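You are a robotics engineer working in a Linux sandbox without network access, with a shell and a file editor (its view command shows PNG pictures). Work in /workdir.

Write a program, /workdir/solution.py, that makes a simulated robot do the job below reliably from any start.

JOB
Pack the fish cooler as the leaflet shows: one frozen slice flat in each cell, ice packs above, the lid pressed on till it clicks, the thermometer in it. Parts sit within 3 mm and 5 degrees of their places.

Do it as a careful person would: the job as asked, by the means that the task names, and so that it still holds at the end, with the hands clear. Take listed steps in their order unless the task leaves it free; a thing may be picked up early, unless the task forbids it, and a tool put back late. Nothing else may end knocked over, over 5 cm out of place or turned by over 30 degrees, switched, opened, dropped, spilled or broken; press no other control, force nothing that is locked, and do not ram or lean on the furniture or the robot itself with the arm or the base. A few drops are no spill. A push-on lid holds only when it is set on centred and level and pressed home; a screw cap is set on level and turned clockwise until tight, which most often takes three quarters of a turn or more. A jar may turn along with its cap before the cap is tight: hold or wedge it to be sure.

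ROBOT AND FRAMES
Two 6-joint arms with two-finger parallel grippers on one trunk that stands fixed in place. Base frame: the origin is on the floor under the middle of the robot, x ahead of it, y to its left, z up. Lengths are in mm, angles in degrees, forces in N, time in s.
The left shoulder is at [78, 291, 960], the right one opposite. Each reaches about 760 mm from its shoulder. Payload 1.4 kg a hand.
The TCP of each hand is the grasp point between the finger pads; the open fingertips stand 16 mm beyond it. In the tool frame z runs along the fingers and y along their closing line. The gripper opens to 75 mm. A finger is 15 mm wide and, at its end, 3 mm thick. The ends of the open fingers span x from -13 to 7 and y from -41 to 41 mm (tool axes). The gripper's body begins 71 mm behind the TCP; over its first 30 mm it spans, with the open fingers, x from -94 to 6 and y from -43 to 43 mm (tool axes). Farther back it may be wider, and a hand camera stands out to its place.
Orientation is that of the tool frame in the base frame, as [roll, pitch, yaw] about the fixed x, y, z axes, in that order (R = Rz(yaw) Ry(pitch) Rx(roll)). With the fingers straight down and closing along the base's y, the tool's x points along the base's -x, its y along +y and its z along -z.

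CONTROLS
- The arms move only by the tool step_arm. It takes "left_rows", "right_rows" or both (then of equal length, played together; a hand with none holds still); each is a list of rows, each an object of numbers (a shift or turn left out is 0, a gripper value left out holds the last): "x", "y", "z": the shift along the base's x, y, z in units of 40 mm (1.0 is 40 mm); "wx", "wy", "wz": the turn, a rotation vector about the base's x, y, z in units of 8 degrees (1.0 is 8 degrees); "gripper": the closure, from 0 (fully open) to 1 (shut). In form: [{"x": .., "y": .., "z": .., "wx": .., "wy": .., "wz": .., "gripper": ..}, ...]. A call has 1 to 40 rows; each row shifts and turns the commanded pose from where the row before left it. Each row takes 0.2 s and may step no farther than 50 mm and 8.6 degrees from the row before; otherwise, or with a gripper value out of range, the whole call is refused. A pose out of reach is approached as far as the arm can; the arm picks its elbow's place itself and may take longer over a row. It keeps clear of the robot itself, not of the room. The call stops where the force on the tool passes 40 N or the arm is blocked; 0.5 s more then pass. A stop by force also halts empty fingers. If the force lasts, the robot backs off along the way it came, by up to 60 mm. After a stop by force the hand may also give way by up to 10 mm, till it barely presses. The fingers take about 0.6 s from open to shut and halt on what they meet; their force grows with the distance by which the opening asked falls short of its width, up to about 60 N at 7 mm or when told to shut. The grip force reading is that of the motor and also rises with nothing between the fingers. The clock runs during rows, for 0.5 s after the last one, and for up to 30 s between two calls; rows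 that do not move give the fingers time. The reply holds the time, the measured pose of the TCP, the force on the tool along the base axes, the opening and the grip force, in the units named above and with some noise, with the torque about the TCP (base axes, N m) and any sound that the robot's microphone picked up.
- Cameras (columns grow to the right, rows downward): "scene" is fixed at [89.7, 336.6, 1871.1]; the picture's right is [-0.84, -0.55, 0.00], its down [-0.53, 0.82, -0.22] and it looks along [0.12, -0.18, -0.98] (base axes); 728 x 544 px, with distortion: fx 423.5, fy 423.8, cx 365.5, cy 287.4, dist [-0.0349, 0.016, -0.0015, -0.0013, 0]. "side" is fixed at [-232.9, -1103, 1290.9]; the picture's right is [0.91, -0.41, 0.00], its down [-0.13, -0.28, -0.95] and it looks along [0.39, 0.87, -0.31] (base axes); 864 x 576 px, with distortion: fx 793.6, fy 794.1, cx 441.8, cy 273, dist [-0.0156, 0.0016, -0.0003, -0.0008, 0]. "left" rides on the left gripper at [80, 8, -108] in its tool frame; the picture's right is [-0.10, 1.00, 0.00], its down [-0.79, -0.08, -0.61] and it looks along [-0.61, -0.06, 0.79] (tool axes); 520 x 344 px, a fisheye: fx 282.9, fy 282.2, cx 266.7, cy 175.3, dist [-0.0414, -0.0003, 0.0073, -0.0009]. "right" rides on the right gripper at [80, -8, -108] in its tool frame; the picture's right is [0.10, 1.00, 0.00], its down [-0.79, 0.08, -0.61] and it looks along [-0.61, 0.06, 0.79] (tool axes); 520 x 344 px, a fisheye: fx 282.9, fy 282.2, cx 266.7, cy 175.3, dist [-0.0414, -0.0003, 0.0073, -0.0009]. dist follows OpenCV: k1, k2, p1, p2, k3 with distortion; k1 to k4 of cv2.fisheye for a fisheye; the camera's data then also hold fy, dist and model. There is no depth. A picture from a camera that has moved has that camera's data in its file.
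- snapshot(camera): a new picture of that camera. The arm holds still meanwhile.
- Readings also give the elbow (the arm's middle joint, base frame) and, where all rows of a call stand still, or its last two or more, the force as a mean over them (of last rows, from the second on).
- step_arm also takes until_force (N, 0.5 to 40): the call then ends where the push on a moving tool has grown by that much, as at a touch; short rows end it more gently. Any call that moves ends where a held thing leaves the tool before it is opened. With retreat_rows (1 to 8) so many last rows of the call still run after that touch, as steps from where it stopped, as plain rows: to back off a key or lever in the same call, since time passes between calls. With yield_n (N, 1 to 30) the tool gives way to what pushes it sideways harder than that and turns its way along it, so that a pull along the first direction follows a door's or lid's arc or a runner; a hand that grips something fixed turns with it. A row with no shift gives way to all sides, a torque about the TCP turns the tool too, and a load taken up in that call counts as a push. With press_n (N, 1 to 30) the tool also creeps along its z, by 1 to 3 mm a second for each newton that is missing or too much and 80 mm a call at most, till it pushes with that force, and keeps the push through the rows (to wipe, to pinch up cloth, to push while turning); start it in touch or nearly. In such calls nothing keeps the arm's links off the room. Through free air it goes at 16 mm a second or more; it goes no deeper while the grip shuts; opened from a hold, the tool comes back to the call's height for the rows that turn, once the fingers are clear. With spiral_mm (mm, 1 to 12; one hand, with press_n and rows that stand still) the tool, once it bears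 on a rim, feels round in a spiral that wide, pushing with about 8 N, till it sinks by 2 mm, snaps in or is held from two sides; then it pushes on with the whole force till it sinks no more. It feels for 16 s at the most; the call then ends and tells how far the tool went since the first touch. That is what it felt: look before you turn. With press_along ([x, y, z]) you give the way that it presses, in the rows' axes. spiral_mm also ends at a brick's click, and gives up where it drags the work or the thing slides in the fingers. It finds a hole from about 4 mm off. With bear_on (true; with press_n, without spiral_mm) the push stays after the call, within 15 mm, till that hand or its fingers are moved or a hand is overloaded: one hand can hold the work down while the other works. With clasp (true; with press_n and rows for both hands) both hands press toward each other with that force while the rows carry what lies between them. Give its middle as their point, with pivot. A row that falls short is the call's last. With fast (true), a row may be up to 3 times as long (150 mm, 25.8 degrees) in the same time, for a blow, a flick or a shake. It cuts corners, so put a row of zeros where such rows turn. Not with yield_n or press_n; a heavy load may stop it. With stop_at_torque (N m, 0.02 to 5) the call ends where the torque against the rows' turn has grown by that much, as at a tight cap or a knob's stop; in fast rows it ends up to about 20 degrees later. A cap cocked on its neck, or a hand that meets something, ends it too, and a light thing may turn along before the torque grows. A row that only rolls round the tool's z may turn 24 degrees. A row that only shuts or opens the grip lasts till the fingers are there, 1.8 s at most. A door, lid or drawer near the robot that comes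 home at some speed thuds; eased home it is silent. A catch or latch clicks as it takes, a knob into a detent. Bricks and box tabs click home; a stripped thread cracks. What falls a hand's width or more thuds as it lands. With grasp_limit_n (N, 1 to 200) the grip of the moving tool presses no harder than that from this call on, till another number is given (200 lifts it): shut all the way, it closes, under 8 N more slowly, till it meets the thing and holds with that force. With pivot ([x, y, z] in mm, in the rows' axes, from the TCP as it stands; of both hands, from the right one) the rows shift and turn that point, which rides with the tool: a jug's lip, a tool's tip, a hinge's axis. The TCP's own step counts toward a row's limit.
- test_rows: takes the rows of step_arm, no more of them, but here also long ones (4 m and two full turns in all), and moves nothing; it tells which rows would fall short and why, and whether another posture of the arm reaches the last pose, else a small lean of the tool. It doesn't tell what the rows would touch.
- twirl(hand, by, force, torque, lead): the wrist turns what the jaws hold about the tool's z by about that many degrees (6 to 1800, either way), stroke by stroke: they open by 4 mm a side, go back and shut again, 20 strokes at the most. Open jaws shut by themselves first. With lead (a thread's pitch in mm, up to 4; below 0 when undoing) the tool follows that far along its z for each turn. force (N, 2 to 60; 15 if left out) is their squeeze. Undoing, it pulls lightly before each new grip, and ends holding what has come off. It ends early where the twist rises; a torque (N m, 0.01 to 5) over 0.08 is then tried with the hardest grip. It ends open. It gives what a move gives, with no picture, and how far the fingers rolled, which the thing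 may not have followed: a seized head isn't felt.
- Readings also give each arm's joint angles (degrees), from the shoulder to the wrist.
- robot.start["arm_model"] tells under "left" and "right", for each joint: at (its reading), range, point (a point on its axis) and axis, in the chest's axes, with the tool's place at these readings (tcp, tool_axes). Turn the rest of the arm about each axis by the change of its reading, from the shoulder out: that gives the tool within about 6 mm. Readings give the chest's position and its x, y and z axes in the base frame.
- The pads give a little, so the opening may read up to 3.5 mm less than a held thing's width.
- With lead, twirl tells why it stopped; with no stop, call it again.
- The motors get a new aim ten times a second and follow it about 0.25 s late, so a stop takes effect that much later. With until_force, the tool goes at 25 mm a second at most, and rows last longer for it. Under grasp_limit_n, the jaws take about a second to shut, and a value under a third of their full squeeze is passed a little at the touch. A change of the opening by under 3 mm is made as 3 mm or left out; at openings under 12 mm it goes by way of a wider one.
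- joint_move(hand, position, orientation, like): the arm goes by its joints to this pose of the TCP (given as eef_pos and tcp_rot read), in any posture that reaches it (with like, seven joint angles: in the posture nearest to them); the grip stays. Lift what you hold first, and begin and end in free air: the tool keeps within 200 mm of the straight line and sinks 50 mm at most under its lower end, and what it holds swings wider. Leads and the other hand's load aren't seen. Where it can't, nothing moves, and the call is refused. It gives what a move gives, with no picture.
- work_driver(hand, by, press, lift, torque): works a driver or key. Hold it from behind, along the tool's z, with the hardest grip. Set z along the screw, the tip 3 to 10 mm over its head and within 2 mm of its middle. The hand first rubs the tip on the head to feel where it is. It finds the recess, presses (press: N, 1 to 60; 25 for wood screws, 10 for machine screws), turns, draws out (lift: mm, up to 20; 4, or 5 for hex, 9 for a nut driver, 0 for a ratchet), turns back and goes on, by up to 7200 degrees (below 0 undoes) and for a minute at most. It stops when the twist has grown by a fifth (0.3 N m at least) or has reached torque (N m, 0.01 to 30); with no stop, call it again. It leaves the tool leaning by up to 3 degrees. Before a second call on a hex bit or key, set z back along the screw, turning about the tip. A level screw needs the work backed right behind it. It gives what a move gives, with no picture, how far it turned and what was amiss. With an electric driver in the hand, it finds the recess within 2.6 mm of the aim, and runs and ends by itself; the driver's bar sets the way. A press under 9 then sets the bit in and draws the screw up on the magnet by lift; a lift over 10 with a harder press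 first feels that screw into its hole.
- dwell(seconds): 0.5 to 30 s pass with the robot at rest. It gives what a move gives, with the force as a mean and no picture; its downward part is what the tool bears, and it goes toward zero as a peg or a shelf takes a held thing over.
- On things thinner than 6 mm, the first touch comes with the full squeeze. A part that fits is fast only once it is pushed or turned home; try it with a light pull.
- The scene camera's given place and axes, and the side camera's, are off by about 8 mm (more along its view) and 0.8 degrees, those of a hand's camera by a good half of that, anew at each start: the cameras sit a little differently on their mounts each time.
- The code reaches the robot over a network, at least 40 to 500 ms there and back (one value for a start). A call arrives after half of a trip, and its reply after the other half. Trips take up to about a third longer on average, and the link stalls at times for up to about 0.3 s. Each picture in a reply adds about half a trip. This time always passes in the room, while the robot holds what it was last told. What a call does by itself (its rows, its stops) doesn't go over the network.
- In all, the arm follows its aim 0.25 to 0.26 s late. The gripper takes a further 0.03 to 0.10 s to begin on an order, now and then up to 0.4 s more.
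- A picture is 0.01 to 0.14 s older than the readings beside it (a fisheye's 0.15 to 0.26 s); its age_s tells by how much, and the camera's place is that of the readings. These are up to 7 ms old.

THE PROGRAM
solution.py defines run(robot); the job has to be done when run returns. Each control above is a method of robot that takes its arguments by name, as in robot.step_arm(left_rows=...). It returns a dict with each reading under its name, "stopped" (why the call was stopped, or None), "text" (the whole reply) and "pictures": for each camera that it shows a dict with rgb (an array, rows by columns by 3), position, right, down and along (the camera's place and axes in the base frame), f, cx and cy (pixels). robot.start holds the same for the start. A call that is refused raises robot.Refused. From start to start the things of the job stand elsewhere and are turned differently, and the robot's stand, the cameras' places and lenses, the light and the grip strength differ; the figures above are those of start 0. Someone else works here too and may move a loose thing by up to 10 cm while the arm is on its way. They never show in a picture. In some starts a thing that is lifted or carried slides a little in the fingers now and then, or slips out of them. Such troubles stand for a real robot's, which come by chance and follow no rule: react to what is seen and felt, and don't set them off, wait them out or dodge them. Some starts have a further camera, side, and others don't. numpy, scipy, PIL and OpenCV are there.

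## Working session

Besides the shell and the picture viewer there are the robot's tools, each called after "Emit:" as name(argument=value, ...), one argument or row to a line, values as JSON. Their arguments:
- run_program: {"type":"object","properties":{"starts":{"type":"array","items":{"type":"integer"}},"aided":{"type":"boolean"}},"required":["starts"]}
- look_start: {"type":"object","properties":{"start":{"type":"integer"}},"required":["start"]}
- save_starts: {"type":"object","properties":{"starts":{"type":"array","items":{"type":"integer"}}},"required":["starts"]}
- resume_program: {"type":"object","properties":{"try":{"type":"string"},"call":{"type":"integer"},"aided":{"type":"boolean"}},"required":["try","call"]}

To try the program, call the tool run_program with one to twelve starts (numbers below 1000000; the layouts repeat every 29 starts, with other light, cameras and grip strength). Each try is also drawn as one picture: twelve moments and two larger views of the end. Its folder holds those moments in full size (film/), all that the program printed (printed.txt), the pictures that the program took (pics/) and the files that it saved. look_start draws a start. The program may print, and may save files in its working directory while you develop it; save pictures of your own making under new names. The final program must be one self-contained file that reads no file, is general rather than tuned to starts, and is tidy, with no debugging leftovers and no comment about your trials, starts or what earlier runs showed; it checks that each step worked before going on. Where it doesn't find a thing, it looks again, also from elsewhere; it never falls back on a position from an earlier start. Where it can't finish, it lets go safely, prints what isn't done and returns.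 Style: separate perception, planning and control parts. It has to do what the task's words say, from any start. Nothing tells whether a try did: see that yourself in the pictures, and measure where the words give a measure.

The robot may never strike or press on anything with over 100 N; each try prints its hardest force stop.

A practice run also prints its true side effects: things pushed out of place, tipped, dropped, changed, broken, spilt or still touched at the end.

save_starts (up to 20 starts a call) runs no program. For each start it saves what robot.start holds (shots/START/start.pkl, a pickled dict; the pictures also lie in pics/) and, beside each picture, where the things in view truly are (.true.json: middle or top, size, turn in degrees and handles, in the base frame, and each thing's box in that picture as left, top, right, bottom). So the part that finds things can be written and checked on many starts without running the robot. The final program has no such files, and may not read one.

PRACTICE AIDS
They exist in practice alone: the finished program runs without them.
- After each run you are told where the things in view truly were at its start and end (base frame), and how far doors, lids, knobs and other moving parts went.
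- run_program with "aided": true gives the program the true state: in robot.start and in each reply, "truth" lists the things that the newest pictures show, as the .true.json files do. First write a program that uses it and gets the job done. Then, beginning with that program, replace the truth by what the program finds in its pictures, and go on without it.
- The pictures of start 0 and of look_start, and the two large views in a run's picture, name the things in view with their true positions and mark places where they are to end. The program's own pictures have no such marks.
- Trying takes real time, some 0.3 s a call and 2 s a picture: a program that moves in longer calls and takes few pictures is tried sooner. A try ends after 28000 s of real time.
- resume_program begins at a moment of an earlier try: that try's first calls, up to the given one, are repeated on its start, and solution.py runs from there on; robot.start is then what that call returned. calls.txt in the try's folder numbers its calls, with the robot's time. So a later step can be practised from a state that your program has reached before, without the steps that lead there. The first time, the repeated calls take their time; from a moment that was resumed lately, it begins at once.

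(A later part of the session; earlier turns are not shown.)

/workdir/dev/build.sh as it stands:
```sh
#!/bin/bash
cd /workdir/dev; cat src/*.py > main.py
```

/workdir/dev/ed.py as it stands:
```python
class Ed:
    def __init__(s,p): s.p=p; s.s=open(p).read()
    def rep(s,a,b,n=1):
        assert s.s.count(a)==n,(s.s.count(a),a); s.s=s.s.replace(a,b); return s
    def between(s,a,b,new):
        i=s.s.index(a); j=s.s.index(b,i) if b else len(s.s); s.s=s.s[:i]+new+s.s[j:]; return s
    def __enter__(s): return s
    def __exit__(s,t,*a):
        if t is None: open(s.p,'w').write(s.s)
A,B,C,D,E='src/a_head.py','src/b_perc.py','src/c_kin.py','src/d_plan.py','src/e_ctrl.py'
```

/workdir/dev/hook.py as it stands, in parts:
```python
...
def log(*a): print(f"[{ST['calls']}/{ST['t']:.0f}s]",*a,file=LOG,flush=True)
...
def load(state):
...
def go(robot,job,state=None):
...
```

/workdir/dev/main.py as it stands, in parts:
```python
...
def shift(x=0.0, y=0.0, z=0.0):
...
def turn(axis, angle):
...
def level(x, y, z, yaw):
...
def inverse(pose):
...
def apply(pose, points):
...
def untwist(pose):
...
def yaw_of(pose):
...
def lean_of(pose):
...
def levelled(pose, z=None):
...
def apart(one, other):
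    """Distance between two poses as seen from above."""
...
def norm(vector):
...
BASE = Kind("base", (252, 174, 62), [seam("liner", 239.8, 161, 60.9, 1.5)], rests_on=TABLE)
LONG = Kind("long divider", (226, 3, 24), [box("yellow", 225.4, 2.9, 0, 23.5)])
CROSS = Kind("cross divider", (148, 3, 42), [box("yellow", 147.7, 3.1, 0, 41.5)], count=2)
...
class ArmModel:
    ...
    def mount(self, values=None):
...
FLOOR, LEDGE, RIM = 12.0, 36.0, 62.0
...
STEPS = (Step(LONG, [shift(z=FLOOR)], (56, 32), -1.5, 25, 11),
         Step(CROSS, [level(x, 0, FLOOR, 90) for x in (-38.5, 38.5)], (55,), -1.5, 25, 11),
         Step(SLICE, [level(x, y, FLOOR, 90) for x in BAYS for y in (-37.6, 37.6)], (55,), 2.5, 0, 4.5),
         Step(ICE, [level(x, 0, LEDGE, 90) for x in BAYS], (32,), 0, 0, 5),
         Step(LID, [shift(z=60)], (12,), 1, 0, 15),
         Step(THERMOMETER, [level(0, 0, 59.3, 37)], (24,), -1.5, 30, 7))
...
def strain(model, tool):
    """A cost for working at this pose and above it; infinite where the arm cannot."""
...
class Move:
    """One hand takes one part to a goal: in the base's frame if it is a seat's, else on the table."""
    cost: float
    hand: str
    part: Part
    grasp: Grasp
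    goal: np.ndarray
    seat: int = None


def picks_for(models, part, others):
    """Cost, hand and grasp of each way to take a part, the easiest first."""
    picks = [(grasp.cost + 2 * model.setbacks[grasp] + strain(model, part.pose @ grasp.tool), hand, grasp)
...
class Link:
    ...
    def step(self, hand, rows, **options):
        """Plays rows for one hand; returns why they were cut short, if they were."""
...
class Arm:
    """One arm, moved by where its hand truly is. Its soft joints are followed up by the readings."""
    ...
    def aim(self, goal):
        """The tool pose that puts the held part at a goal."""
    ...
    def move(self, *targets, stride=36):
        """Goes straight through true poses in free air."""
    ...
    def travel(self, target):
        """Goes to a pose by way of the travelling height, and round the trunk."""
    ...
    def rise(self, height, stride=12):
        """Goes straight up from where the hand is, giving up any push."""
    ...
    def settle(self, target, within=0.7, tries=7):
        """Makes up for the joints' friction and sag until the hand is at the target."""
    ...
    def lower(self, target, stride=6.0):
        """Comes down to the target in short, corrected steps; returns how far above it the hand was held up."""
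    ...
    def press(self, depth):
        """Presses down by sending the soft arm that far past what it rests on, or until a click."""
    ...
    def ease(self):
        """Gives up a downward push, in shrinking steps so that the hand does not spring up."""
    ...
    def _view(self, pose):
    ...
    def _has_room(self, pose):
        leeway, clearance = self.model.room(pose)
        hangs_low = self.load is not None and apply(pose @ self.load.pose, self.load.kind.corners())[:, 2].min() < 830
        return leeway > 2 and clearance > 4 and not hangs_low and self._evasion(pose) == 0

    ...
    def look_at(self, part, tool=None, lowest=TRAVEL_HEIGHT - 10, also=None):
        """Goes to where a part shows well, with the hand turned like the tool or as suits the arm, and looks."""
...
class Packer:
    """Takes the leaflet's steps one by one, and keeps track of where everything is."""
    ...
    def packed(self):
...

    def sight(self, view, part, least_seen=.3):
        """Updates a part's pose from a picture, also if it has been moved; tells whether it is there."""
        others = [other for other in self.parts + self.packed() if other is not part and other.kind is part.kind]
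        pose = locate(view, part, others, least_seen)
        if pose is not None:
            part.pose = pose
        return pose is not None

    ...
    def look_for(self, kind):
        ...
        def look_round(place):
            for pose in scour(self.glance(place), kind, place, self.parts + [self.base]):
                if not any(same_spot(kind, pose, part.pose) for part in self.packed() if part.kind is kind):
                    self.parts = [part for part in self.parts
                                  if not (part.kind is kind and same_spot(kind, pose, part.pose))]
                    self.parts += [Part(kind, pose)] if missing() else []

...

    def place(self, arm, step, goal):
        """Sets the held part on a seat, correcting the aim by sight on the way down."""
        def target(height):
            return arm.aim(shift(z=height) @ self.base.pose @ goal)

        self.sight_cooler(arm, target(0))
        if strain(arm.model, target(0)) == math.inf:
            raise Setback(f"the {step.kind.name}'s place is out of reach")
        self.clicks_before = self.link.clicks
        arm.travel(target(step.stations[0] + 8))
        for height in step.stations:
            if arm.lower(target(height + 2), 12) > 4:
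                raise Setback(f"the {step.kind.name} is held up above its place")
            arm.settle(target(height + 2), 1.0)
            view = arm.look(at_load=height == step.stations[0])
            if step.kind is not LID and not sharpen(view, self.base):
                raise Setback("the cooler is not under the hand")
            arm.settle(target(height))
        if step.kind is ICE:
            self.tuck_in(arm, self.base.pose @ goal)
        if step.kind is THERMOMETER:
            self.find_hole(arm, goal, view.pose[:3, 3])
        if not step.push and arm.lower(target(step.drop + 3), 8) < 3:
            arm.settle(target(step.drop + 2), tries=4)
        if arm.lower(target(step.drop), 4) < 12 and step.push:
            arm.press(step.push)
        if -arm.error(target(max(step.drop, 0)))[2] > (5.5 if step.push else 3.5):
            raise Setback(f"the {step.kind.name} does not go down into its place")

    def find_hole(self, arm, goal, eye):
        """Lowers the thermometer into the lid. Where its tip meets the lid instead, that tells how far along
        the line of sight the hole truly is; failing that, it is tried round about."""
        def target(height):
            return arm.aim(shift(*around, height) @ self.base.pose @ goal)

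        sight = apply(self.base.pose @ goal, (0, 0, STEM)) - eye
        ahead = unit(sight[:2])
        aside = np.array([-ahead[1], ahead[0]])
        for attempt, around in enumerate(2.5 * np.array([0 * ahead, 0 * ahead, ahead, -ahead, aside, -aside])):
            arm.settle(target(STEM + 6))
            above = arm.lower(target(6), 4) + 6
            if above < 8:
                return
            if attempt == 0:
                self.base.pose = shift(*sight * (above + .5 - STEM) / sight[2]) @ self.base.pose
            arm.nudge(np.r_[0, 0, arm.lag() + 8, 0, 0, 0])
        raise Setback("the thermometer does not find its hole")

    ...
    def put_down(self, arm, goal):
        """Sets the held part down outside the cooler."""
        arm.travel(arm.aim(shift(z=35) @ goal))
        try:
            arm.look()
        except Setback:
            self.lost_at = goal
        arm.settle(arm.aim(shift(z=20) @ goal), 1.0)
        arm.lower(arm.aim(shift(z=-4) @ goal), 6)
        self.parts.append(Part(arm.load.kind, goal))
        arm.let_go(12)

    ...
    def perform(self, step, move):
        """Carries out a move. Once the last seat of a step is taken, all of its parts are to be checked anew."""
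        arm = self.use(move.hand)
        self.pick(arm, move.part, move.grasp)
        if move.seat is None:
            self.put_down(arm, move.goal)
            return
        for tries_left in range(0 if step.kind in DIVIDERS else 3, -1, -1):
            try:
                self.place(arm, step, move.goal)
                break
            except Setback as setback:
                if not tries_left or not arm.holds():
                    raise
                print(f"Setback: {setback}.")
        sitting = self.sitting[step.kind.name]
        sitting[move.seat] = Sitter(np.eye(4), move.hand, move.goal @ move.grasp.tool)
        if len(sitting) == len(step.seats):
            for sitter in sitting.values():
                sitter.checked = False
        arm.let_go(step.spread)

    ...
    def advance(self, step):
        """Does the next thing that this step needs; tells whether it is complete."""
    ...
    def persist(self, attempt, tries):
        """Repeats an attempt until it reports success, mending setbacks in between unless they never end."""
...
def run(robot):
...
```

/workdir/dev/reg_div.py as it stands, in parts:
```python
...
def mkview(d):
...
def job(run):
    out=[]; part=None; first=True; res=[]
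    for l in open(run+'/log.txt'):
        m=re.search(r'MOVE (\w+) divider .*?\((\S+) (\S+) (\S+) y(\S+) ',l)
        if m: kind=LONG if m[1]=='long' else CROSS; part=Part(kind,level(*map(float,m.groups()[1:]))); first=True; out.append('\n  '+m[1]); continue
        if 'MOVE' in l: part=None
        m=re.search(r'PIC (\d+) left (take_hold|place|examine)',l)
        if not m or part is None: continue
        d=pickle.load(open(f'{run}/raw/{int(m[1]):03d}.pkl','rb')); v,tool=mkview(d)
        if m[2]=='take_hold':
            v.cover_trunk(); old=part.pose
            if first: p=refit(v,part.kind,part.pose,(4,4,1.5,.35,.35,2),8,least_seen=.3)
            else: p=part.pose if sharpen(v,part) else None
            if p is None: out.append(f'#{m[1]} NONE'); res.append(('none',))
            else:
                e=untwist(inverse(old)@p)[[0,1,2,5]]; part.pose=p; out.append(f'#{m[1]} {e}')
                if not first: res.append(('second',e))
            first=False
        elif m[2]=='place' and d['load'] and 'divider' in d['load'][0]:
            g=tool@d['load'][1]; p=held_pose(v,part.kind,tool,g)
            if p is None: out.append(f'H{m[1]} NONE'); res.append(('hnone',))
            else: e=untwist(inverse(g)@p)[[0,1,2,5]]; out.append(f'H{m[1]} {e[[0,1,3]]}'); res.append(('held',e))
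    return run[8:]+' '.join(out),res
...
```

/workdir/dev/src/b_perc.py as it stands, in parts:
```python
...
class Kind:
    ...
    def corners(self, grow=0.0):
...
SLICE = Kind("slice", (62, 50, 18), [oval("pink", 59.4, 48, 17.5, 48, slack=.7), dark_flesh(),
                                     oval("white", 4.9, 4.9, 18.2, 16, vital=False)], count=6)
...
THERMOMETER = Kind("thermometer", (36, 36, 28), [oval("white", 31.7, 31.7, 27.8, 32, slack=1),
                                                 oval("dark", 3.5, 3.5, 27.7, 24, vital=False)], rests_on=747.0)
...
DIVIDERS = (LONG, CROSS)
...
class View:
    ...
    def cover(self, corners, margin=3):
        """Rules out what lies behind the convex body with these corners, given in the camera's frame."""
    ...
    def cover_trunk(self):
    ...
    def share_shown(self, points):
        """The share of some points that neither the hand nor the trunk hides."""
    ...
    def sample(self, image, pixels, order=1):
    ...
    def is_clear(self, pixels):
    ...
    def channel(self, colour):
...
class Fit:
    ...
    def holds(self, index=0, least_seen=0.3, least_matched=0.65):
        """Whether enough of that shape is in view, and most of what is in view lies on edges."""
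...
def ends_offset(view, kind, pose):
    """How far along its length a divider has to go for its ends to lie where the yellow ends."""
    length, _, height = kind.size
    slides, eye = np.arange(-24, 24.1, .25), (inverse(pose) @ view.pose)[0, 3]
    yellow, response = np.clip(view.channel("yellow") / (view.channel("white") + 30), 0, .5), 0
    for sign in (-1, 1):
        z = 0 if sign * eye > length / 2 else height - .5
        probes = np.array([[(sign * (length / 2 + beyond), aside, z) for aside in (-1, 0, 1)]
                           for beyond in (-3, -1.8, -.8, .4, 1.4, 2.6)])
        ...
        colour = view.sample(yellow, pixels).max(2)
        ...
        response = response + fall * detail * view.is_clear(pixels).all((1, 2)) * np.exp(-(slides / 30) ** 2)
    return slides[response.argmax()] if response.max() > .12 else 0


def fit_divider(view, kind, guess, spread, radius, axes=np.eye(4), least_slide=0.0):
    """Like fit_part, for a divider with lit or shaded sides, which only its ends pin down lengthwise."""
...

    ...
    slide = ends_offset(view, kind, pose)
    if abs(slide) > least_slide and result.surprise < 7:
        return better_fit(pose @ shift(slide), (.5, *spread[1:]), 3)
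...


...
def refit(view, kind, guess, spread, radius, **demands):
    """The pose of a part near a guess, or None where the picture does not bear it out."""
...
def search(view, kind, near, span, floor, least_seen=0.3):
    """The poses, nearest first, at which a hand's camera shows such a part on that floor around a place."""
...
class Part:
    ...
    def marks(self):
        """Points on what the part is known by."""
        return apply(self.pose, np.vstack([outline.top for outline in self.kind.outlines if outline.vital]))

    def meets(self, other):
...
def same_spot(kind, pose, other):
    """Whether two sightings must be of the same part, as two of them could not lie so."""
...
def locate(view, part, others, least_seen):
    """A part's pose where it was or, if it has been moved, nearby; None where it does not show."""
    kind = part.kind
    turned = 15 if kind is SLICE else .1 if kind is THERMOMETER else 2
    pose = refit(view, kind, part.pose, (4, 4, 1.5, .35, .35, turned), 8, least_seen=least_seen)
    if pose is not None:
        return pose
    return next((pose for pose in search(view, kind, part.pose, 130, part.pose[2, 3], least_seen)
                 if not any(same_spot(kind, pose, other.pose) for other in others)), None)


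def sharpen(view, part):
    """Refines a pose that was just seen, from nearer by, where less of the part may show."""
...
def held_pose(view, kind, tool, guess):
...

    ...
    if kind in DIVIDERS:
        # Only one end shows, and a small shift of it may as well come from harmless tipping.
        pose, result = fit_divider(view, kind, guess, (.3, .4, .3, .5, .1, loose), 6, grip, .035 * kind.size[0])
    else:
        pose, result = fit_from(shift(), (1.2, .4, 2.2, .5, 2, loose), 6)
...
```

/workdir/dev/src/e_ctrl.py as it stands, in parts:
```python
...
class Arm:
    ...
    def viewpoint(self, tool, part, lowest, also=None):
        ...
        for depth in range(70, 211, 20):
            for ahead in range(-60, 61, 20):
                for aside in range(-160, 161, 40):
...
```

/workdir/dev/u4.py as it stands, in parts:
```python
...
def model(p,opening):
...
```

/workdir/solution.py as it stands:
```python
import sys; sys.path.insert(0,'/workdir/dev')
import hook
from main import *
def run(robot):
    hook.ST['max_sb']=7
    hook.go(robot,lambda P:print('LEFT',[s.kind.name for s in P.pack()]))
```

```bash
cd /workdir/dev; export OMP_NUM_THREADS=1 OPENBLAS_NUM_THREADS=1; cat > z6.py <<'EOF'
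from reg_div import *
def job2(run):
    R=[]; L=open(run+'/log.txt').readlines()
    for i,l in enumerate(L):
        m=re.search(r'PIC (\d+) left place',l)
        if not m: continue
        d=pickle.load(open(f'{run}/raw/{int(m[1]):03d}.pkl','rb'))
        if not(d['load'] and 'divider' in d['load'][0] and d['truth']): continue
        kind=LONG if 'long' in d['load'][0] else CROSS
        v,tool=mkview(d); P=tool@d['load'][1]
        if P[2,3]-d['base'][2,3]>12+62 or P[2,3]-d['base'][2,3]<12+50: continue
        pose,res=fit_divider(v,kind,P,(.3,.4,.3,.5,.1,.6),6,levelled(inverse(P)@tool@shift(z=12)),99)
        e=ends_offset(v,kind,pose)
        v.cover(apply(inverse(d['model'].mount())@d['load'][1],kind.corners(1))); v.cover_trunk()
        B=Part(BASE,d['base'])
        if not sharpen(v,B): continue
        c=apply(pose,(0,0,kind.size[2]/2)); b=apply(B.pose,(0,0,31))
        T=[t for t in d['truth'] if kind.name in t['name']]; tb=[np.array(t['centre']) for t in d['truth'] if 'base' in t['name']]
        if not T or not tb: continue
        t=min(T,key=lambda t:norm(np.array(t['centre'])-c))
        err=((np.array(t['centre'])-tb[0])-(c-b))@pose[:3,:3]
        if norm(err)<20: R.append((run[8:],kind.name[0],int(m[1]),e,*err,lean_of(tool@turn('y',180))))
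    return R
if __name__=='__main__':
    runs=[r for r in sorted(glob.glob('../runs/0*_start*')) if r[8:11]>='024' and os.path.exists(r+'/raw/030.pkl')]
    with Pool(2) as p: R=sum(p.map(job2,runs),[])
    for k in 'lc':
        X=np.array([r[3:] for r in R if r[1]==k]); print(k,len(X),'mean',X.mean(0),'sd',X.std(0),'slope',np.polyfit(X[:,0],X[:,1],1).round(2).tolist(),'corr %.2f'%np.corrcoef(X[:,0],X[:,1])[0,1])
        for r in sorted([r for r in R if r[1]==k],key=lambda r:r[3]): print(f'{r[0][4:]}:{r[3]:.2f}>{r[4]:.1f},{r[5]:.1f},{r[6]:.1f}',end='  ')
        print()
EOF
python3 z6.py | sed 's/start//g'
```

```text
l 31 mean [0.8 0.2 0.2 1.2 1.6] sd [1.7 2.3 0.6 2.7 3.4] slope [0.63, -0.27] corr 0.48
80:-2.25>-2.4,0.3,1.3  112:-2.25>-2.4,0.1,3.6  129:-1.00>-1.1,0.3,2.0  42:-0.75>-1.3,-0.0,-2.0  73:-0.50>0.2,-0.8,0.7  83:-0.50>-0.6,0.2,2.9  102:-0.50>0.7,-0.8,0.5  66:-0.25>0.4,0.5,-0.4  70:-0.25>0.6,-0.1,0.5  73:0.00>1.1,-0.8,1.7  78:0.00>-1.6,0.7,2.4  117:0.00>-9.4,0.8,2.7  121:0.00>0.3,0.4,3.0  70:0.25>1.0,0.1,-0.4  122:0.25>-0.9,0.6,0.5  38:0.50>-0.3,1.1,3.6  68:0.75>0.8,-0.4,3.3  85:0.75>0.1,0.5,2.7  142:0.75>1.3,-0.0,1.2  144:0.75>0.7,-0.4,4.1  81:1.00>0.9,0.6,3.6  31:1.25>1.3,-0.1,0.6  35:1.50>1.4,0.2,-1.1  75:1.50>0.4,0.9,2.6  72:1.75>2.2,0.9,0.8  65:1.75>2.2,-0.7,1.8  69:3.25>3.3,0.7,-1.8  69:3.25>2.5,1.2,3.2  62:3.50>3.5,0.3,2.7  77:3.50>2.8,-0.5,0.5  21:6.25>-0.5,-0.1,-10.4  
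c 59 mean [-0.  -0.2  0.1  0.1  5.9] sd [2.2 2.3 0.5 2.1 5.5] slope [0.99, -0.15] corr 0.94
80:-2.75>-2.3,-0.7,-1.0  129:-2.50>-0.7,0.4,-6.1  78:-2.25>-2.0,0.5,0.5  85:-2.25>-2.1,0.2,2.2  73:-2.00>-2.7,0.5,-0.5  85:-2.00>-3.3,-0.0,2.6  112:-2.00>-3.2,0.1,-0.2  66:-1.50>-0.8,0.1,-0.5  75:-1.50>-2.2,0.0,-0.1  80:-1.50>-0.7,-0.6,-2.2  144:-1.50>-0.8,-0.3,-4.5  144:-1.50>-2.0,-0.5,-3.3  42:-1.25>-0.3,-0.5,-1.8  66:-1.25>-1.6,0.5,-0.6  70:-1.25>-0.6,0.3,-0.5  70:-1.25>-1.1,-1.1,-0.3  78:-1.25>-2.3,0.9,3.0  112:-1.25>-2.5,-0.1,-0.9  73:-1.00>-2.0,-0.5,-0.8  65:-1.00>-2.2,0.4,0.7  38:-0.75>-1.8,0.8,4.9  38:-0.75>-2.5,0.1,3.1  65:-0.75>-0.4,0.8,2.1  73:-0.75>-1.2,0.8,-0.3  77:-0.75>-0.8,-0.2,0.6  68:-0.50>-1.5,0.9,5.2  73:-0.50>-1.1,-0.1,-0.5  81:-0.50>-0.5,-0.0,0.1  83:-0.25>-0.7,0.3,0.3  83:-0.25>-1.1,0.3,-0.4  129:-0.25>-0.3,0.9,-1.8  42:0.00>-0.4,0.1,1.3  68:0.00>-0.2,0.7,3.8  102:0.00>1.3,-0.2,-1.0  129:0.00>1.2,-0.3,-0.8  35:0.25>-0.0,0.1,-0.9  81:0.25>0.8,0.1,1.3  142:0.25>0.8,-0.7,-2.7  69:0.50>0.1,0.5,3.0  75:0.50>0.2,0.6,3.0  77:0.50>0.5,0.7,0.5  121:0.50>0.5,0.0,-1.6  121:0.50>-0.1,-0.3,-1.1  122:0.50>0.4,0.1,-1.0  122:0.50>-0.5,-0.3,0.1  142:0.50>-0.4,-0.6,-1.0  70:0.75>1.3,0.9,-0.5  62:1.00>1.7,0.4,0.8  69:1.00>1.4,0.4,-1.4  102:1.00>1.8,-0.7,0.4  21:1.25>-0.3,-0.6,3.3  35:1.25>1.9,-0.1,-0.4  72:1.50>1.7,-0.0,-0.2  72:1.50>1.0,-0.2,1.4  62:1.75>1.7,0.5,1.1  21:2.00>0.2,-0.7,2.8  31:2.25>2.9,-0.2,-1.2  31:2.75>3.2,0.3,-1.3  70:13.75>13.4,0.5,0.4  
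```

```bash
cd /workdir/dev; ls -d ../runs/*start21; r=$(ls -d ../runs/*start21 | tail -1); awk '/MOVE long/{n++} n>=1' $r/log.txt | head -48 | cut -c1-170
```

```text
../runs/019_start21
../runs/024_start21
[57/149s] MOVE long divider left tilt 16 cost 5.0 (481.5 612.6 744.0 y93.5 l0.0) -> (0.0 0.0 12.0 y0.0 l0.0) seat 0
[58/151s]    grip 22 -> 21.8 0.1
[60/156s] PIC 21 left take_hold
[60/156s]    refit long divider m114/118/118 s0.7 (478.8 612.6 744.1 y93.5 l0.0) d[ 0.2  2.8  0.1 -0.  -0.   0. ]
[61/158s]    settle 0 [ 0.1  0.8 -0.6 -0.   0.1 -0.1] lag 0.5 
[62/158s] PIC 22 left take_hold
[62/158s]    refit long divider m118/118/118 s0.5 (479.2 613.5 744.6 y93.5 l0.0) d[ 0.9 -0.5  0.5  0.  -0.  -0. ]
[64/161s]    settle 2 [ 0.3 -0.2 -0.3 -0.  -0.  -0.1] lag 1.0 
[68/166s]    lower 4 [ 0.1 -0.4  0.3 -0.  -0.   0. ] lag 2.0 [1.5, 0.9, -0.8]
[68/166s]    settle 0 [ 0.1 -0.4  0.3 -0.  -0.   0. ] lag 2.0 
[70/169s]    grip 0 -> 2.1 36.6
[73/176s] PIC 23 left place
[73/176s]    load m12/18/118 s0.1 [-0. -0.  0. -0.  0. -0.]
[73/176s]    refit base m182/182/182 s1.7 (549.3 314.8 740.4 y86.7 l0.6) d[-2.7 -2.1  0.3 -0.4  0.3 -0.3]
[75/180s]    lower 1 [ 1.4 -0.5  1.7 -0.1 -0.4 -0.2] lag 1.2 [-3.4, 0.4, 0.0]
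[77/182s]    settle 2 [-0.2  0.4  1.8 -0.1  0.   0.1] lag -2.1 
[78/182s] PIC 24 left place
[78/182s]    load m14/18/118 s0.6 [-0.   0.   0.   0.1  0.   0.2]
[78/182s]    refit base m139/139/182 s1.5 (547.5 315.9 740.4 y86.8 l0.3) d[ 1.   1.9 -0.   0.3 -0.2  0.1]
[81/186s]    settle 3 [ 0.4  0.2  0.2 -0.  -0.2 -0.1] lag -2.3 
[85/192s]    lower 4 [ 0.3 -0.2  1.3  0.   0.3 -0. ] lag 3.7 [0.1, -0.5, 0.1]
[85/192s]    settle 0 [ 0.3 -0.2  1.3  0.   0.3 -0. ] lag 3.7 
[86/192s] PIC 25 left place
[86/192s]    refit base m124/124/182 s0.6 (547.8 316.6 740.2 y86.9 l0.1) d[ 0.7 -0.2 -0.2  0.2 -0.1  0.1]
[88/194s]    settle 2 [-0.1  0.2  1.3 -0.1 -0.2  0.3] lag 0.5 
[103/212s]    lower 15 [-0.7 -0.1 -1.2 -0.1 -0.   0. ] lag 20.2 [-8.2, 0.0, 6.1]
[104/213s]       p (545.2 257.6 773.7 y-93.3 l164.1) lag 28.1 [-3.1, -0.2, 10.1]
[104/213s]    PRESS 25 clicks 0 (545.0 257.7 773.8 y-93.3 l164.1) -> (545.2 257.6 773.7 y-93.3 l164.1)
[107/217s]    grip 13 -> 13.2 0.0
[108/219s] STATE 108 long divider
[109/221s]    grip 75 -> 75.0 0.0
[111/223s] PIC 26 left examine
[111/223s]    refit base m157/157/182 s0.9 (547.5 314.3 740.1 y86.7 l0.4) d[-2.3  0.1 -0.1  0.1  0.2 -0.2]
[111/223s]    ends 1.0
[111/223s]    refit long divider m100/105/118 s0.3 (547.4 314.1 752.0 y86.5 l0.4) d[-0.3  0.1 -0.1 -0.   0.  -0.3]
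[111/223s]   SEAT long divider [0. 0.] [-0.3  0.1 -0.1 -0.   0.  -0.3] truth [1.  0.1 0.  0. ]
[111/223s] STATE 111 cross divider
[111/223s] MOVE cross divider left tilt 8 cost 2.5 (398.1 652.8 744.0 y93.5 l0.0) -> (-38.5 0.0 12.0 y-90.0 l0.0) seat 0
[112/226s]    grip 22 -> 22.9 0.0
[114/230s] PIC 27 left take_hold
[114/230s]    ends 0.75
[114/230s]    refit cross divider m74/78/78 s0.2 (396.3 651.5 744.0 y93.3 l0.0) d[-1.2  1.9 -0.  -0.  -0.  -0.2]
[116/233s]    settle 1 [-1.   0.1 -1.1 -0.2  0.2 -0.1] lag 2.4 
[117/233s] PIC 28 left take_hold
[117/233s]    refit cross divider m74/78/78 s0.8 (395.4 653.3 744.3 y93.4 l0.0) d[ 1.8  0.8  0.4 -0.   0.   0.1]
[118/234s]    settle 1 [ 0.4 -0.5 -1.4 -0.1  0.1 -0.2] lag 3.1 
[122/239s]    lower 4 [-0.3 -0.5 -0.5  0.1  0.1 -0.1] lag 1.7 [0.1, -1.0, 1.4]
[122/239s]    settle 0 [-0.3 -0.5 -0.5  0.1  0.1 -0.1] lag 1.7 
```

```bash
cd /workdir/dev; export OMP_NUM_THREADS=1 OPENBLAS_NUM_THREADS=1; cp -r src src_031; python3 - <<'EOF'
from ed import *
with Ed(B) as e:
    e.rep('''    """How far along its length a divider has to go for its ends to lie where the yellow ends."""''',
          '''    """How far lengthwise a divider has to go for its ends to lie where the yellow ends; None if no end shows."""''')
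    e.rep("return slides[response.argmax()] if response.max() > .12 else 0","return slides[response.argmax()] if response.max() > .12 else None")
    e.rep("def fit_divider(view, kind, guess, spread, radius, axes=np.eye(4), least_slide=0.0):","def fit_divider(view, kind, guess, spread, radius, axes=np.eye(4)):")
    e.rep("    if abs(slide) > least_slide and result.surprise < 7:","    if slide and result.surprise < 7:")
    e.rep('''        """Points on what the part is known by."""
        return apply(self.pose, np.vstack([outline.top for outline in self.kind.outlines if outline.vital]))
''','''        """Points on what the part is known by; for a divider, that includes where its ends may turn out to be."""
        points = [outline.top for outline in self.kind.outlines if outline.vital]
        if self.kind in DIVIDERS:
            points += [np.outer(self.kind.size[0] / 2 + np.arange(30), (end, 0, 0)) for end in (-1, 1)]
        return apply(self.pose, np.vstack(points))
''')
    e.rep('''    kind = part.kind
    turned = 15 if kind is SLICE else .1 if kind is THERMOMETER else 2
    pose = refit(view, kind, part.pose, (4, 4, 1.5, .35, .35, turned), 8, least_seen=least_seen)
    if pose is not None:
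        return pose
    return next((pose for pose in search(view, kind, part.pose, 130, part.pose[2, 3], least_seen)
                 if not any(same_spot(kind, pose, other.pose) for other in others)), None)
''','''    kind = part.kind
    turned = 15 if kind is SLICE else .1 if kind is THERMOMETER else 2
    pose = refit(view, kind, part.pose, (4, 4, 1.5, .35, .35, turned), 8, least_seen=least_seen)
    if pose is None:
        pose = next((pose for pose in search(view, kind, part.pose, 130, part.pose[2, 3], least_seen)
                     if not any(same_spot(kind, pose, other.pose) for other in others)), None)
    return None if pose is None or kind in DIVIDERS and ends_offset(view, kind, pose) is None else pose
''')
    e.rep('''        # Only one end shows, and a small shift of it may as well come from harmless tipping.
        pose, result = fit_divider(view, kind, guess, (.3, .4, .3, .5, .1, loose), 6, grip, .035 * kind.size[0])
''','''        # Only one end shows, so that tipping cannot be told from a shift.
        pose, result = fit_divider(view, kind, guess, (.3, .4, .3, .5, .1, loose), 6, grip)
''')
with Ed(E) as e:
    e.rep('''    grasp: Grasp
    origin: np.ndarray

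''','''    grasp: Grasp
    origin: np.ndarray

    def has_shifted(self):
        return abs((self.grasp.tool @ self.pose)[0, 3]) > 4.5

''')
    e.rep("[:, 2].min() < 830","[:, 2].min() < 838")
    e.rep('''    def sight(self, view, part, least_seen=.3):
        """Updates a part's pose from a picture, also if it has been moved; tells whether it is there."""
        others = [other for other in self.parts + self.packed() if other is not part and other.kind is part.kind]
        pose = locate(view, part, others, least_seen)
''','''    def look_alikes(self, kind):
        """What might be mistaken for a loose part of that kind."""
        return ([part for part in self.packed() if part.kind is kind]
                + [part for part in self.parts if {kind, part.kind} == set(DIVIDERS)])

    def sight(self, view, part, least_seen=.3):
        """Updates a part's pose from a picture, also if it has been moved; tells whether it is there."""
        others = [other for other in self.parts if other is not part and other.kind is part.kind]
        pose = locate(view, part, others + self.look_alikes(part.kind), least_seen)
''')
    e.rep("if not any(same_spot(kind, pose, part.pose) for part in self.packed() if part.kind is kind):","if not any(same_spot(kind, pose, part.pose) for part in self.look_alikes(kind)):")
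    e.rep("    def place(self, arm, step, goal):","    def place(self, arm, step, goal, again):")
    e.rep('''        self.clicks_before = self.link.clicks
        arm.travel(target(step.stations[0] + 8))
''','''        if step.kind in DIVIDERS and (again or arm.load.has_shifted()):
            self.level_out(arm, goal)
        self.clicks_before = self.link.clicks
        arm.travel(target(step.stations[0] + 8))
''')
    e.rep('''    def find_hole(self, arm, goal, eye):''','''    def level_out(self, arm, goal):
        """Stands a divider that may have tipped in the fingers on the cooler's rim, to make it level again."""
        wall = (BASE.size[1] if arm.load.kind is LONG else BASE.size[0]) / 2 - 6
        rim = min((self.base.pose @ level(0, 0, RIM, yaw_of(goal)) @ shift(y=y) for y in (-wall, wall)),
                  key=lambda rim: strain(arm.model, arm.aim(rim)))
        arm.travel(arm.aim(shift(z=45) @ rim))
        arm.settle(arm.aim(shift(z=42) @ rim), 1.5)
        arm.lower(arm.aim(shift(z=-4) @ rim), 7)
        arm.press(24)
        arm.ease()
        arm.rise(30)

    def find_hole(self, arm, goal, eye):''')
    e.rep('''        """Sets the held part down outside the cooler."""''','''        """Sets the held part down outside the cooler; a divider has to find its slot in the rack."""''')
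    e.rep('''        arm.settle(arm.aim(shift(z=20) @ goal), 1.0)
        arm.lower(arm.aim(shift(z=-4) @ goal), 6)
''','''        for aside in (0, 2, -2, 0) if arm.load.kind in DIVIDERS else (0,):
            arm.settle(arm.aim(goal @ shift(0, aside, 20)), 1.0)
            if arm.lower(arm.aim(goal @ shift(0, aside, -4)), 6) < 8:
                break
''')
    e.rep('''        for tries_left in range(0 if step.kind in DIVIDERS else 3, -1, -1):
            try:
                self.place(arm, step, move.goal)
                break
            except Setback as setback:
                if not tries_left or not arm.holds():
''','''        for attempt, lengthwise in enumerate((0, 0, 2, -2)):
            try:
                self.place(arm, step, move.goal @ shift(lengthwise * (step.kind in DIVIDERS)), attempt > 0)
                break
            except Setback as setback:
                if attempt == 3 or not arm.holds():
''')
EOF
./build.sh; sed -i 's/if abs(r)>.5: log(.   ends.,r)/if r is None or abs(r)>.5: log("   ends",r)/' hook.py; grep -n "ends" hook.py | head
cat > z7.py <<'EOF'
from reg_div import *
def resp(view, kind, pose):
    length, _, height = kind.size
    slides, eye = np.arange(-24, 24.1, .25), (inverse(pose) @ view.pose)[0, 3]
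    yellow, out = np.clip(view.channel("yellow") / (view.channel("white") + 30), 0, .5), []
    for sign in (-1, 1):
        z = 0 if sign * eye > length / 2 else height - .5
        probes = np.array([[(sign * (length / 2 + beyond), aside, z) for aside in (-1, 0, 1)] for beyond in (-3, -1.8, -.8, .4, 1.4, 2.6)])
        pixels = view.pixels(apply(pose, probes + np.outer(slides, (1, 0, 0))[:, None, None]))
        colour = view.sample(yellow, pixels).max(2)
        detail = np.minimum(np.linalg.norm(pixels[:, 0, 1] - pixels[:, -1, 1], axis=1) / 8, 1)
        fall = colour[:, :3].mean(1) - colour[:, 3:].mean(1)
        out.append(fall * detail * view.is_clear(pixels).all((1, 2)) * np.exp(-(slides / 30) ** 2))
    return (out[0]+out[1]).max(),out[0].max(),out[1].max()
def job2(run):
    R=[]; part=None
    for l in open(run+'/log.txt'):
        m=re.search(r'MOVE (\w+) divider .*?\((\S+) (\S+) (\S+) y(\S+) ',l)
        if m: kind=LONG if m[1]=='long' else CROSS; part=Part(kind,level(*map(float,m.groups()[1:]))); continue
        m=re.search(r'PIC (\d+) left take_hold',l)
        if not m or part is None: continue
        d=pickle.load(open(f'{run}/raw/{int(m[1]):03d}.pkl','rb')); v,tool=mkview(d); v.cover_trunk()
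        p=refit(v,part.kind,part.pose,(4,4,1.5,.35,.35,2),8,least_seen=.3)
        if p is not None: R.append((run[8:].replace('start',''),kind.name[0],*resp(v,kind,p)))
        part=None
    return R
if __name__=='__main__':
    runs=[r for r in sorted(glob.glob('../runs/0*_start*')) if r[8:11]>='024' and os.path.exists(r+'/raw/030.pkl')]
    with Pool(2) as p: R=sum(p.map(job2,runs),[])
    for r in sorted(R,key=lambda r:r[2])[:16]: print(r[0],r[1],'%.2f %.2f %.2f'%r[2:])
    print(len(R),np.median([r[2] for r in R]))
EOF
python3 z7.py
```

```text
34:        ST['tag']=[f.name for f in traceback.extract_stack() if f.filename.endswith(('main.py','solution.py')) and f.name not in('look','g','look_at','sight_cooler')][-1]
83:    def a_ends(r,*a):
84:        if r is None or abs(r)>.5: log("   ends",r)
85:    wrap(main,'ends_offset',a_ends)
031_117 l 0.00 0.00 0.00
025_69 c 0.02 0.00 0.02
025_73 l 0.06 0.00 0.06
029_73 l 0.07 0.00 0.07
031_117 l 0.09 0.07 0.08
025_62 l 0.10 0.00 0.10
030_75 l 0.10 0.00 0.10
025_68 l 0.10 0.00 0.10
031_117 l 0.19 0.19 -0.00
030_81 c 0.27 0.22 0.04
030_75 c 0.29 0.28 0.08
025_70 l 0.29 0.31 0.06
031_102 l 0.29 0.29 0.03
025_69 c 0.29 0.27 0.05
031_102 c 0.30 0.25 0.04
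030_75 c 0.30 0.29 0.10
112 0.36001046840644024
```

```bash
cd /workdir/dev; export OMP_NUM_THREADS=1 OPENBLAS_NUM_THREADS=1; cat > z8.py <<'EOF'
from reg_div import *
import hook
class Stop(Exception): pass
def job2(run):
    R=[]; st=None
    for l in open(run+'/log.txt'):
        m=re.search(r'STATE (\d+)',l)
        if m: st=m[1]
        m=re.search(r'MOVE (\w+) divider left tilt (\d+).*?\((\S+) (\S+) (\S+) y(\S+) ',l)
        if not m: continue
        P=hook.load(f'{run}/state_{st}.pkl'); kind=LONG if m[1]=='long' else CROSS
        part=min((p for p in P.parts if p.kind is kind),key=lambda p:apart(p.pose,shift(float(m[3]),float(m[4]))),default=None)
        if part is None: continue
        arm=P.arms['left']; P.link.reply=dict(P.link.reply,left_grip_width=22)
        for cost,hand,g in picks_for({'left':arm.model},part,P.parts):
            if g.tilt==int(m[2]): break
        got={}
        def travel(t): got['t']=t; raise Stop
        arm.travel=travel
        try: arm.look_at(part,part.pose@g.tool,part.pose[2,3]+kind.size[2]+60)
        except Stop: pass
        v=arm._view(got['t']@arm.model.mount())
        ms=[]
        for end in(-1,1):
            e=end*np.sign(g.tool[0,3])
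            pts=apply(part.pose,np.outer(kind.size[0]/2+np.arange(-20,60),(e,0,0)))
            ok=np.array([v.share_shown(p[None])>0 for p in pts]); ms.append(int(np.argmin(np.r_[ok,False]))-20)
        rel=inverse(part.pose@g.tool)@got['t']
        R.append((run[8:].replace('start',''),kind.name[0],g.tilt,ms[1],ms[0],int(got['t'][2,3]),int(norm(untwist(rel)[3:]))))
    return R
if __name__=='__main__':
    runs=[r for r in sorted(glob.glob('../runs/0*_start*')) if r[8:11]>='029' and os.path.exists(r+'/raw/030.pkl')]
    with Pool(2) as p: R=sum(p.map(job2,runs),[])
    for r in R: print(*r,end=' | ')
EOF
python3 z8.py
```

```text
029_65 l 0 16 53 869 0 | 029_65 c 0 35 60 857 0 | 029_65 c 8 34 60 851 0 | 029_69 l 0 20 37 849 0 | 029_69 c 0 39 60 857 0 | 029_69 c 0 39 60 857 0 | 029_70 l 0 14 50 849 0 | 029_70 c 0 32 60 857 0 | 029_70 c 0 32 60 857 0 | 029_73 l 0 19 32 849 0 | 029_73 c 0 37 60 857 0 | 029_73 c 8 36 60 851 0 | 030_75 l 0 20 42 849 0 | 030_75 c 8 37 60 851 0 | 030_75 c 8 37 60 851 0 | 030_77 l 0 28 40 849 0 | 030_77 c 0 47 60 857 0 | 030_77 c 0 47 60 857 0 | 030_78 l 0 18 50 849 0 | 030_78 c 0 37 60 857 0 | 030_78 c 0 37 60 857 0 | 030_80 l 0 17 53 869 0 | 030_80 c 8 35 60 851 0 | 030_80 c 8 35 60 851 0 | 030_81 l 0 22 34 849 0 | 030_81 c 0 40 60 857 0 | 030_81 c 0 40 60 857 0 | 030_83 l 0 20 30 829 0 | 030_83 c 0 38 60 857 0 | 030_83 c 8 36 60 851 0 | 030_85 l 0 26 42 849 0 | 030_85 c 8 43 60 851 0 | 030_85 c 8 43 60 851 0 | 031_102 l 0 20 50 869 0 | 031_102 c 0 39 60 857 0 | 031_102 c 8 38 60 851 0 | 031_112 l 0 23 55 849 0 | 031_112 c 0 41 60 857 0 | 031_112 c 8 40 60 851 0 | 031_117 l 0 21 37 829 0 | 031_117 l 8 40 28 862 0 | 031_117 l 0 21 37 829 0 | 031_117 l 8 40 28 872 0 | 031_117 l 0 21 37 837 0 | 031_121 l 0 25 47 869 0 | 031_121 c 8 43 60 851 0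 | 031_121 c 16 43 60 862 0 | 031_122 l 0 22 48 869 0 | 031_122 c 8 40 60 851 0 | 031_122 c 16 40 60 862 0 | 031_129 l 8 23 60 840 0 | 031_129 c 8 41 60 851 0 | 031_129 c 16 41 60 863 0 | 031_129 c 16 41 60 862 0 | 031_142 l 0 20 39 849 0 | 031_142 c 8 38 60 851 0 | 031_142 c 16 37 60 862 0 | 031_144 l 0 20 52 849 0 | 031_144 c 0 39 60 857 0 | 031_144 c 0 39 60 857 0 | 
```

```bash
cd /workdir/dev; export OMP_NUM_THREADS=1 OPENBLAS_NUM_THREADS=1; sed -i 's/for ahead in range(-60, 61, 20):/for ahead in range(-60, 81, 20):/' src/e_ctrl.py; ./build.sh; python3 z8.py | tr '|' '\n' | grep ' l ' | tr '\n' '|' | cut -c1-700; echo; cat /workdir/solution.py; grep STATE ../runs/031_start129/log.txt | head -4;  grep STATE ../runs/031_start117/log.txt | head -3
```

```text
029_65 l 0 16 53 869 0 | 029_69 l 0 20 37 849 0 | 029_70 l 0 14 50 849 0 | 029_73 l 0 19 32 849 0 | 030_75 l 0 20 42 849 0 | 030_77 l 0 28 40 849 0 | 030_78 l 0 18 50 849 0 | 030_80 l 0 17 53 869 0 | 030_81 l 0 22 34 849 0 | 030_83 l 0 20 30 829 0 | 030_85 l 0 26 42 849 0 | 031_102 l 0 20 50 869 0 | 031_112 l 0 23 55 849 0 | 031_117 l 0 21 37 829 0 | 031_117 l 8 40 28 862 0 | 031_117 l 0 21 37 829 0 | 031_117 l 8 40 28 872 0 | 031_117 l 0 21 37 837 0 | 031_121 l 0 25 47 869 0 | 031_122 l 0 22 48 869 0 | 031_129 l 8 23 60 840 0 | 031_142 l 0 20 39 849 0 | 031_144 l 0 20 52 849 0 |

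import sys; sys.path.insert(0,'/workdir/dev')
import hook
from main import *
def run(robot):
    hook.ST['max_sb']=7
    hook.go(robot,lambda P:print('LEFT',[s.kind.name for s in P.pack()]))
[45/131s] STATE 45 
[45/131s] STATE 45 long divider
[97/210s] STATE 97 long divider
[100/214s] STATE 100 cross divider
[45/126s] STATE 45 
[45/126s] STATE 45 long divider
[99/195s] STATE 99 long divider
```

```bash
cd /workdir/dev; export OMP_NUM_THREADS=1 OPENBLAS_NUM_THREADS=1; sed -i 's/for ahead in range(-60, 81, 20):/for ahead in range(-80, 61, 20):/' src/e_ctrl.py; ./build.sh; python3 z8.py | tr '|' '\n' | grep ' l ' | tr '\n' '|' | cut -c1-700; echo; cat > /workdir/solution.py <<'EOF'
import sys; sys.path.insert(0,'/workdir/dev')
import hook, main
from main import *
def run(robot):
    hook.ST['max_sb']=7
    offs=[-8,-6,7]; f=Packer.place; g=Arm.look
    def place(self,arm,step,goal,again):
        if not again:
            s=np.sign((arm.load.grasp.tool)[0,3]); goal=goal@shift(-s*offs.pop(0))
        return f(self,arm,step,goal,again)
    Packer.place=place
    hook.go(robot,lambda P:[P.persist(lambda:P.advance(s),16) for s in STEPS[:2]],'/workdir/runs/031_start117/state_45.pkl')
EOF
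```

```text
029_65 l 0 36 33 869 0 | 029_69 l 0 39 42 869 0 | 029_70 l 0 33 59 869 0 | 029_73 l 0 38 38 869 0 | 030_75 l 0 39 50 869 0 | 030_77 l 0 28 40 849 0 | 030_78 l 0 37 59 869 0 | 030_80 l 0 37 33 869 0 | 030_81 l 0 41 41 869 0 | 030_83 l 0 39 39 849 0 | 030_85 l 0 26 42 849 0 | 031_102 l 0 40 30 869 0 | 031_112 l 0 43 35 849 0 | 031_117 l 0 32 39 849 0 | 031_117 l 8 34 47 837 0 | 031_117 l 0 32 39 849 0 | 031_117 l 8 34 47 847 0 | 031_117 l 0 32 39 857 0 | 031_121 l 0 25 47 869 0 | 031_122 l 0 41 54 889 0 | 031_129 l 8 43 60 857 0 | 031_142 l 0 40 46 869 0 | 031_144 l 0 40 32 849 0 |
```

Emit:
resume_program(
  try="031_start117",
  call=45,
  aided=true,
)

```text
start 117: the program ran to its end; ended at 460 s after 289 calls; force stops 0; side effects: none; picture: runs/032_start117/film.png
truly, at the start (base frame, mm): blue cooler base middle [406.0, 290.0, 771.0], turned 172.0 degrees; long divider middle [332.0, 580.0, 756.0], turned -90.0 degrees; cross divider middle [292.0, 625.0, 765.0], turned -90.0 degrees; cross divider middle [252.0, 625.0, 765.0], turned -90.0 degrees; frozen fish slice middle [258.0, 89.0, 753.0], turned -86.0 degrees; frozen fish slice middle [262.0, 13.0, 753.0], turned -4.0 degrees; frozen fish slice middle [246.0, -95.0, 753.0], turned -91.0 degrees; frozen fish slice middle [340.0, 84.0, 753.0], turned -103.0 degrees; frozen fish slice middle [335.0, -8.0, 753.0], turned -89.0 degrees; frozen fish slice middle [330.0, -99.0, 753.0], turned 82.0 degrees; ice pack middle [471.0, 76.0, 754.0], turned -94.0 degrees; ice pack middle [465.0, -16.0, 754.0], turned -94.0 degrees; ice pack middle [459.0, -107.0, 754.0], turned -94.0 degrees; round thermometer middle [272.0, 490.0, 761.0], turned -90.0 degrees; white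 cooler lid middle [460.0, 580.0, 762.0], turned -90.0 degrees; right fish tray middle [378.0, -10.0, 745.0], turned -94.0 degrees
truly, at the end (base frame, mm): blue cooler base middle [405.0, 285.0, 771.0], turned 173.0 degrees; long divider middle [405.0, 285.0, 764.0], turned 173.0 degrees; cross divider middle [443.0, 280.0, 773.0], turned -96.0 degrees; cross divider middle [367.0, 289.0, 773.0], turned -97.0 degrees; frozen fish slice middle [258.0, 89.0, 753.0], turned -86.0 degrees; frozen fish slice middle [262.0, 13.0, 753.0], turned -4.0 degrees; frozen fish slice middle [246.0, -95.0, 753.0], turned -91.0 degrees; frozen fish slice middle [340.0, 84.0, 753.0], turned -103.0 degrees; frozen fish slice middle [335.0, -8.0, 753.0], turned -89.0 degrees; frozen fish slice middle [330.0, -99.0, 753.0], turned 82.0 degrees; ice pack middle [471.0, 76.0, 754.0], turned -94.0 degrees; ice pack middle [465.0, -16.0, 754.0], turned -94.0 degrees; ice pack middle [459.0, -107.0, 754.0], turned -94.0 degrees; round thermometer middle [271.0, 490.0, 761.0], turned -90.0 degrees; white cooler lid middle [429.0, 583.0, 762.0], turned -91.0 degrees; right fish tray middle [378.0, -10.0, 745.0], turned -94.0 degrees
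Setback: the fingers do not come down beside the long divider.
Setback: the long divider does not go down into its place.
Setback: the cross divider does not go down into its place.
Setback: the cross divider does not go down into its place.
Setback: the cross divider is not seen in the fingers.
```

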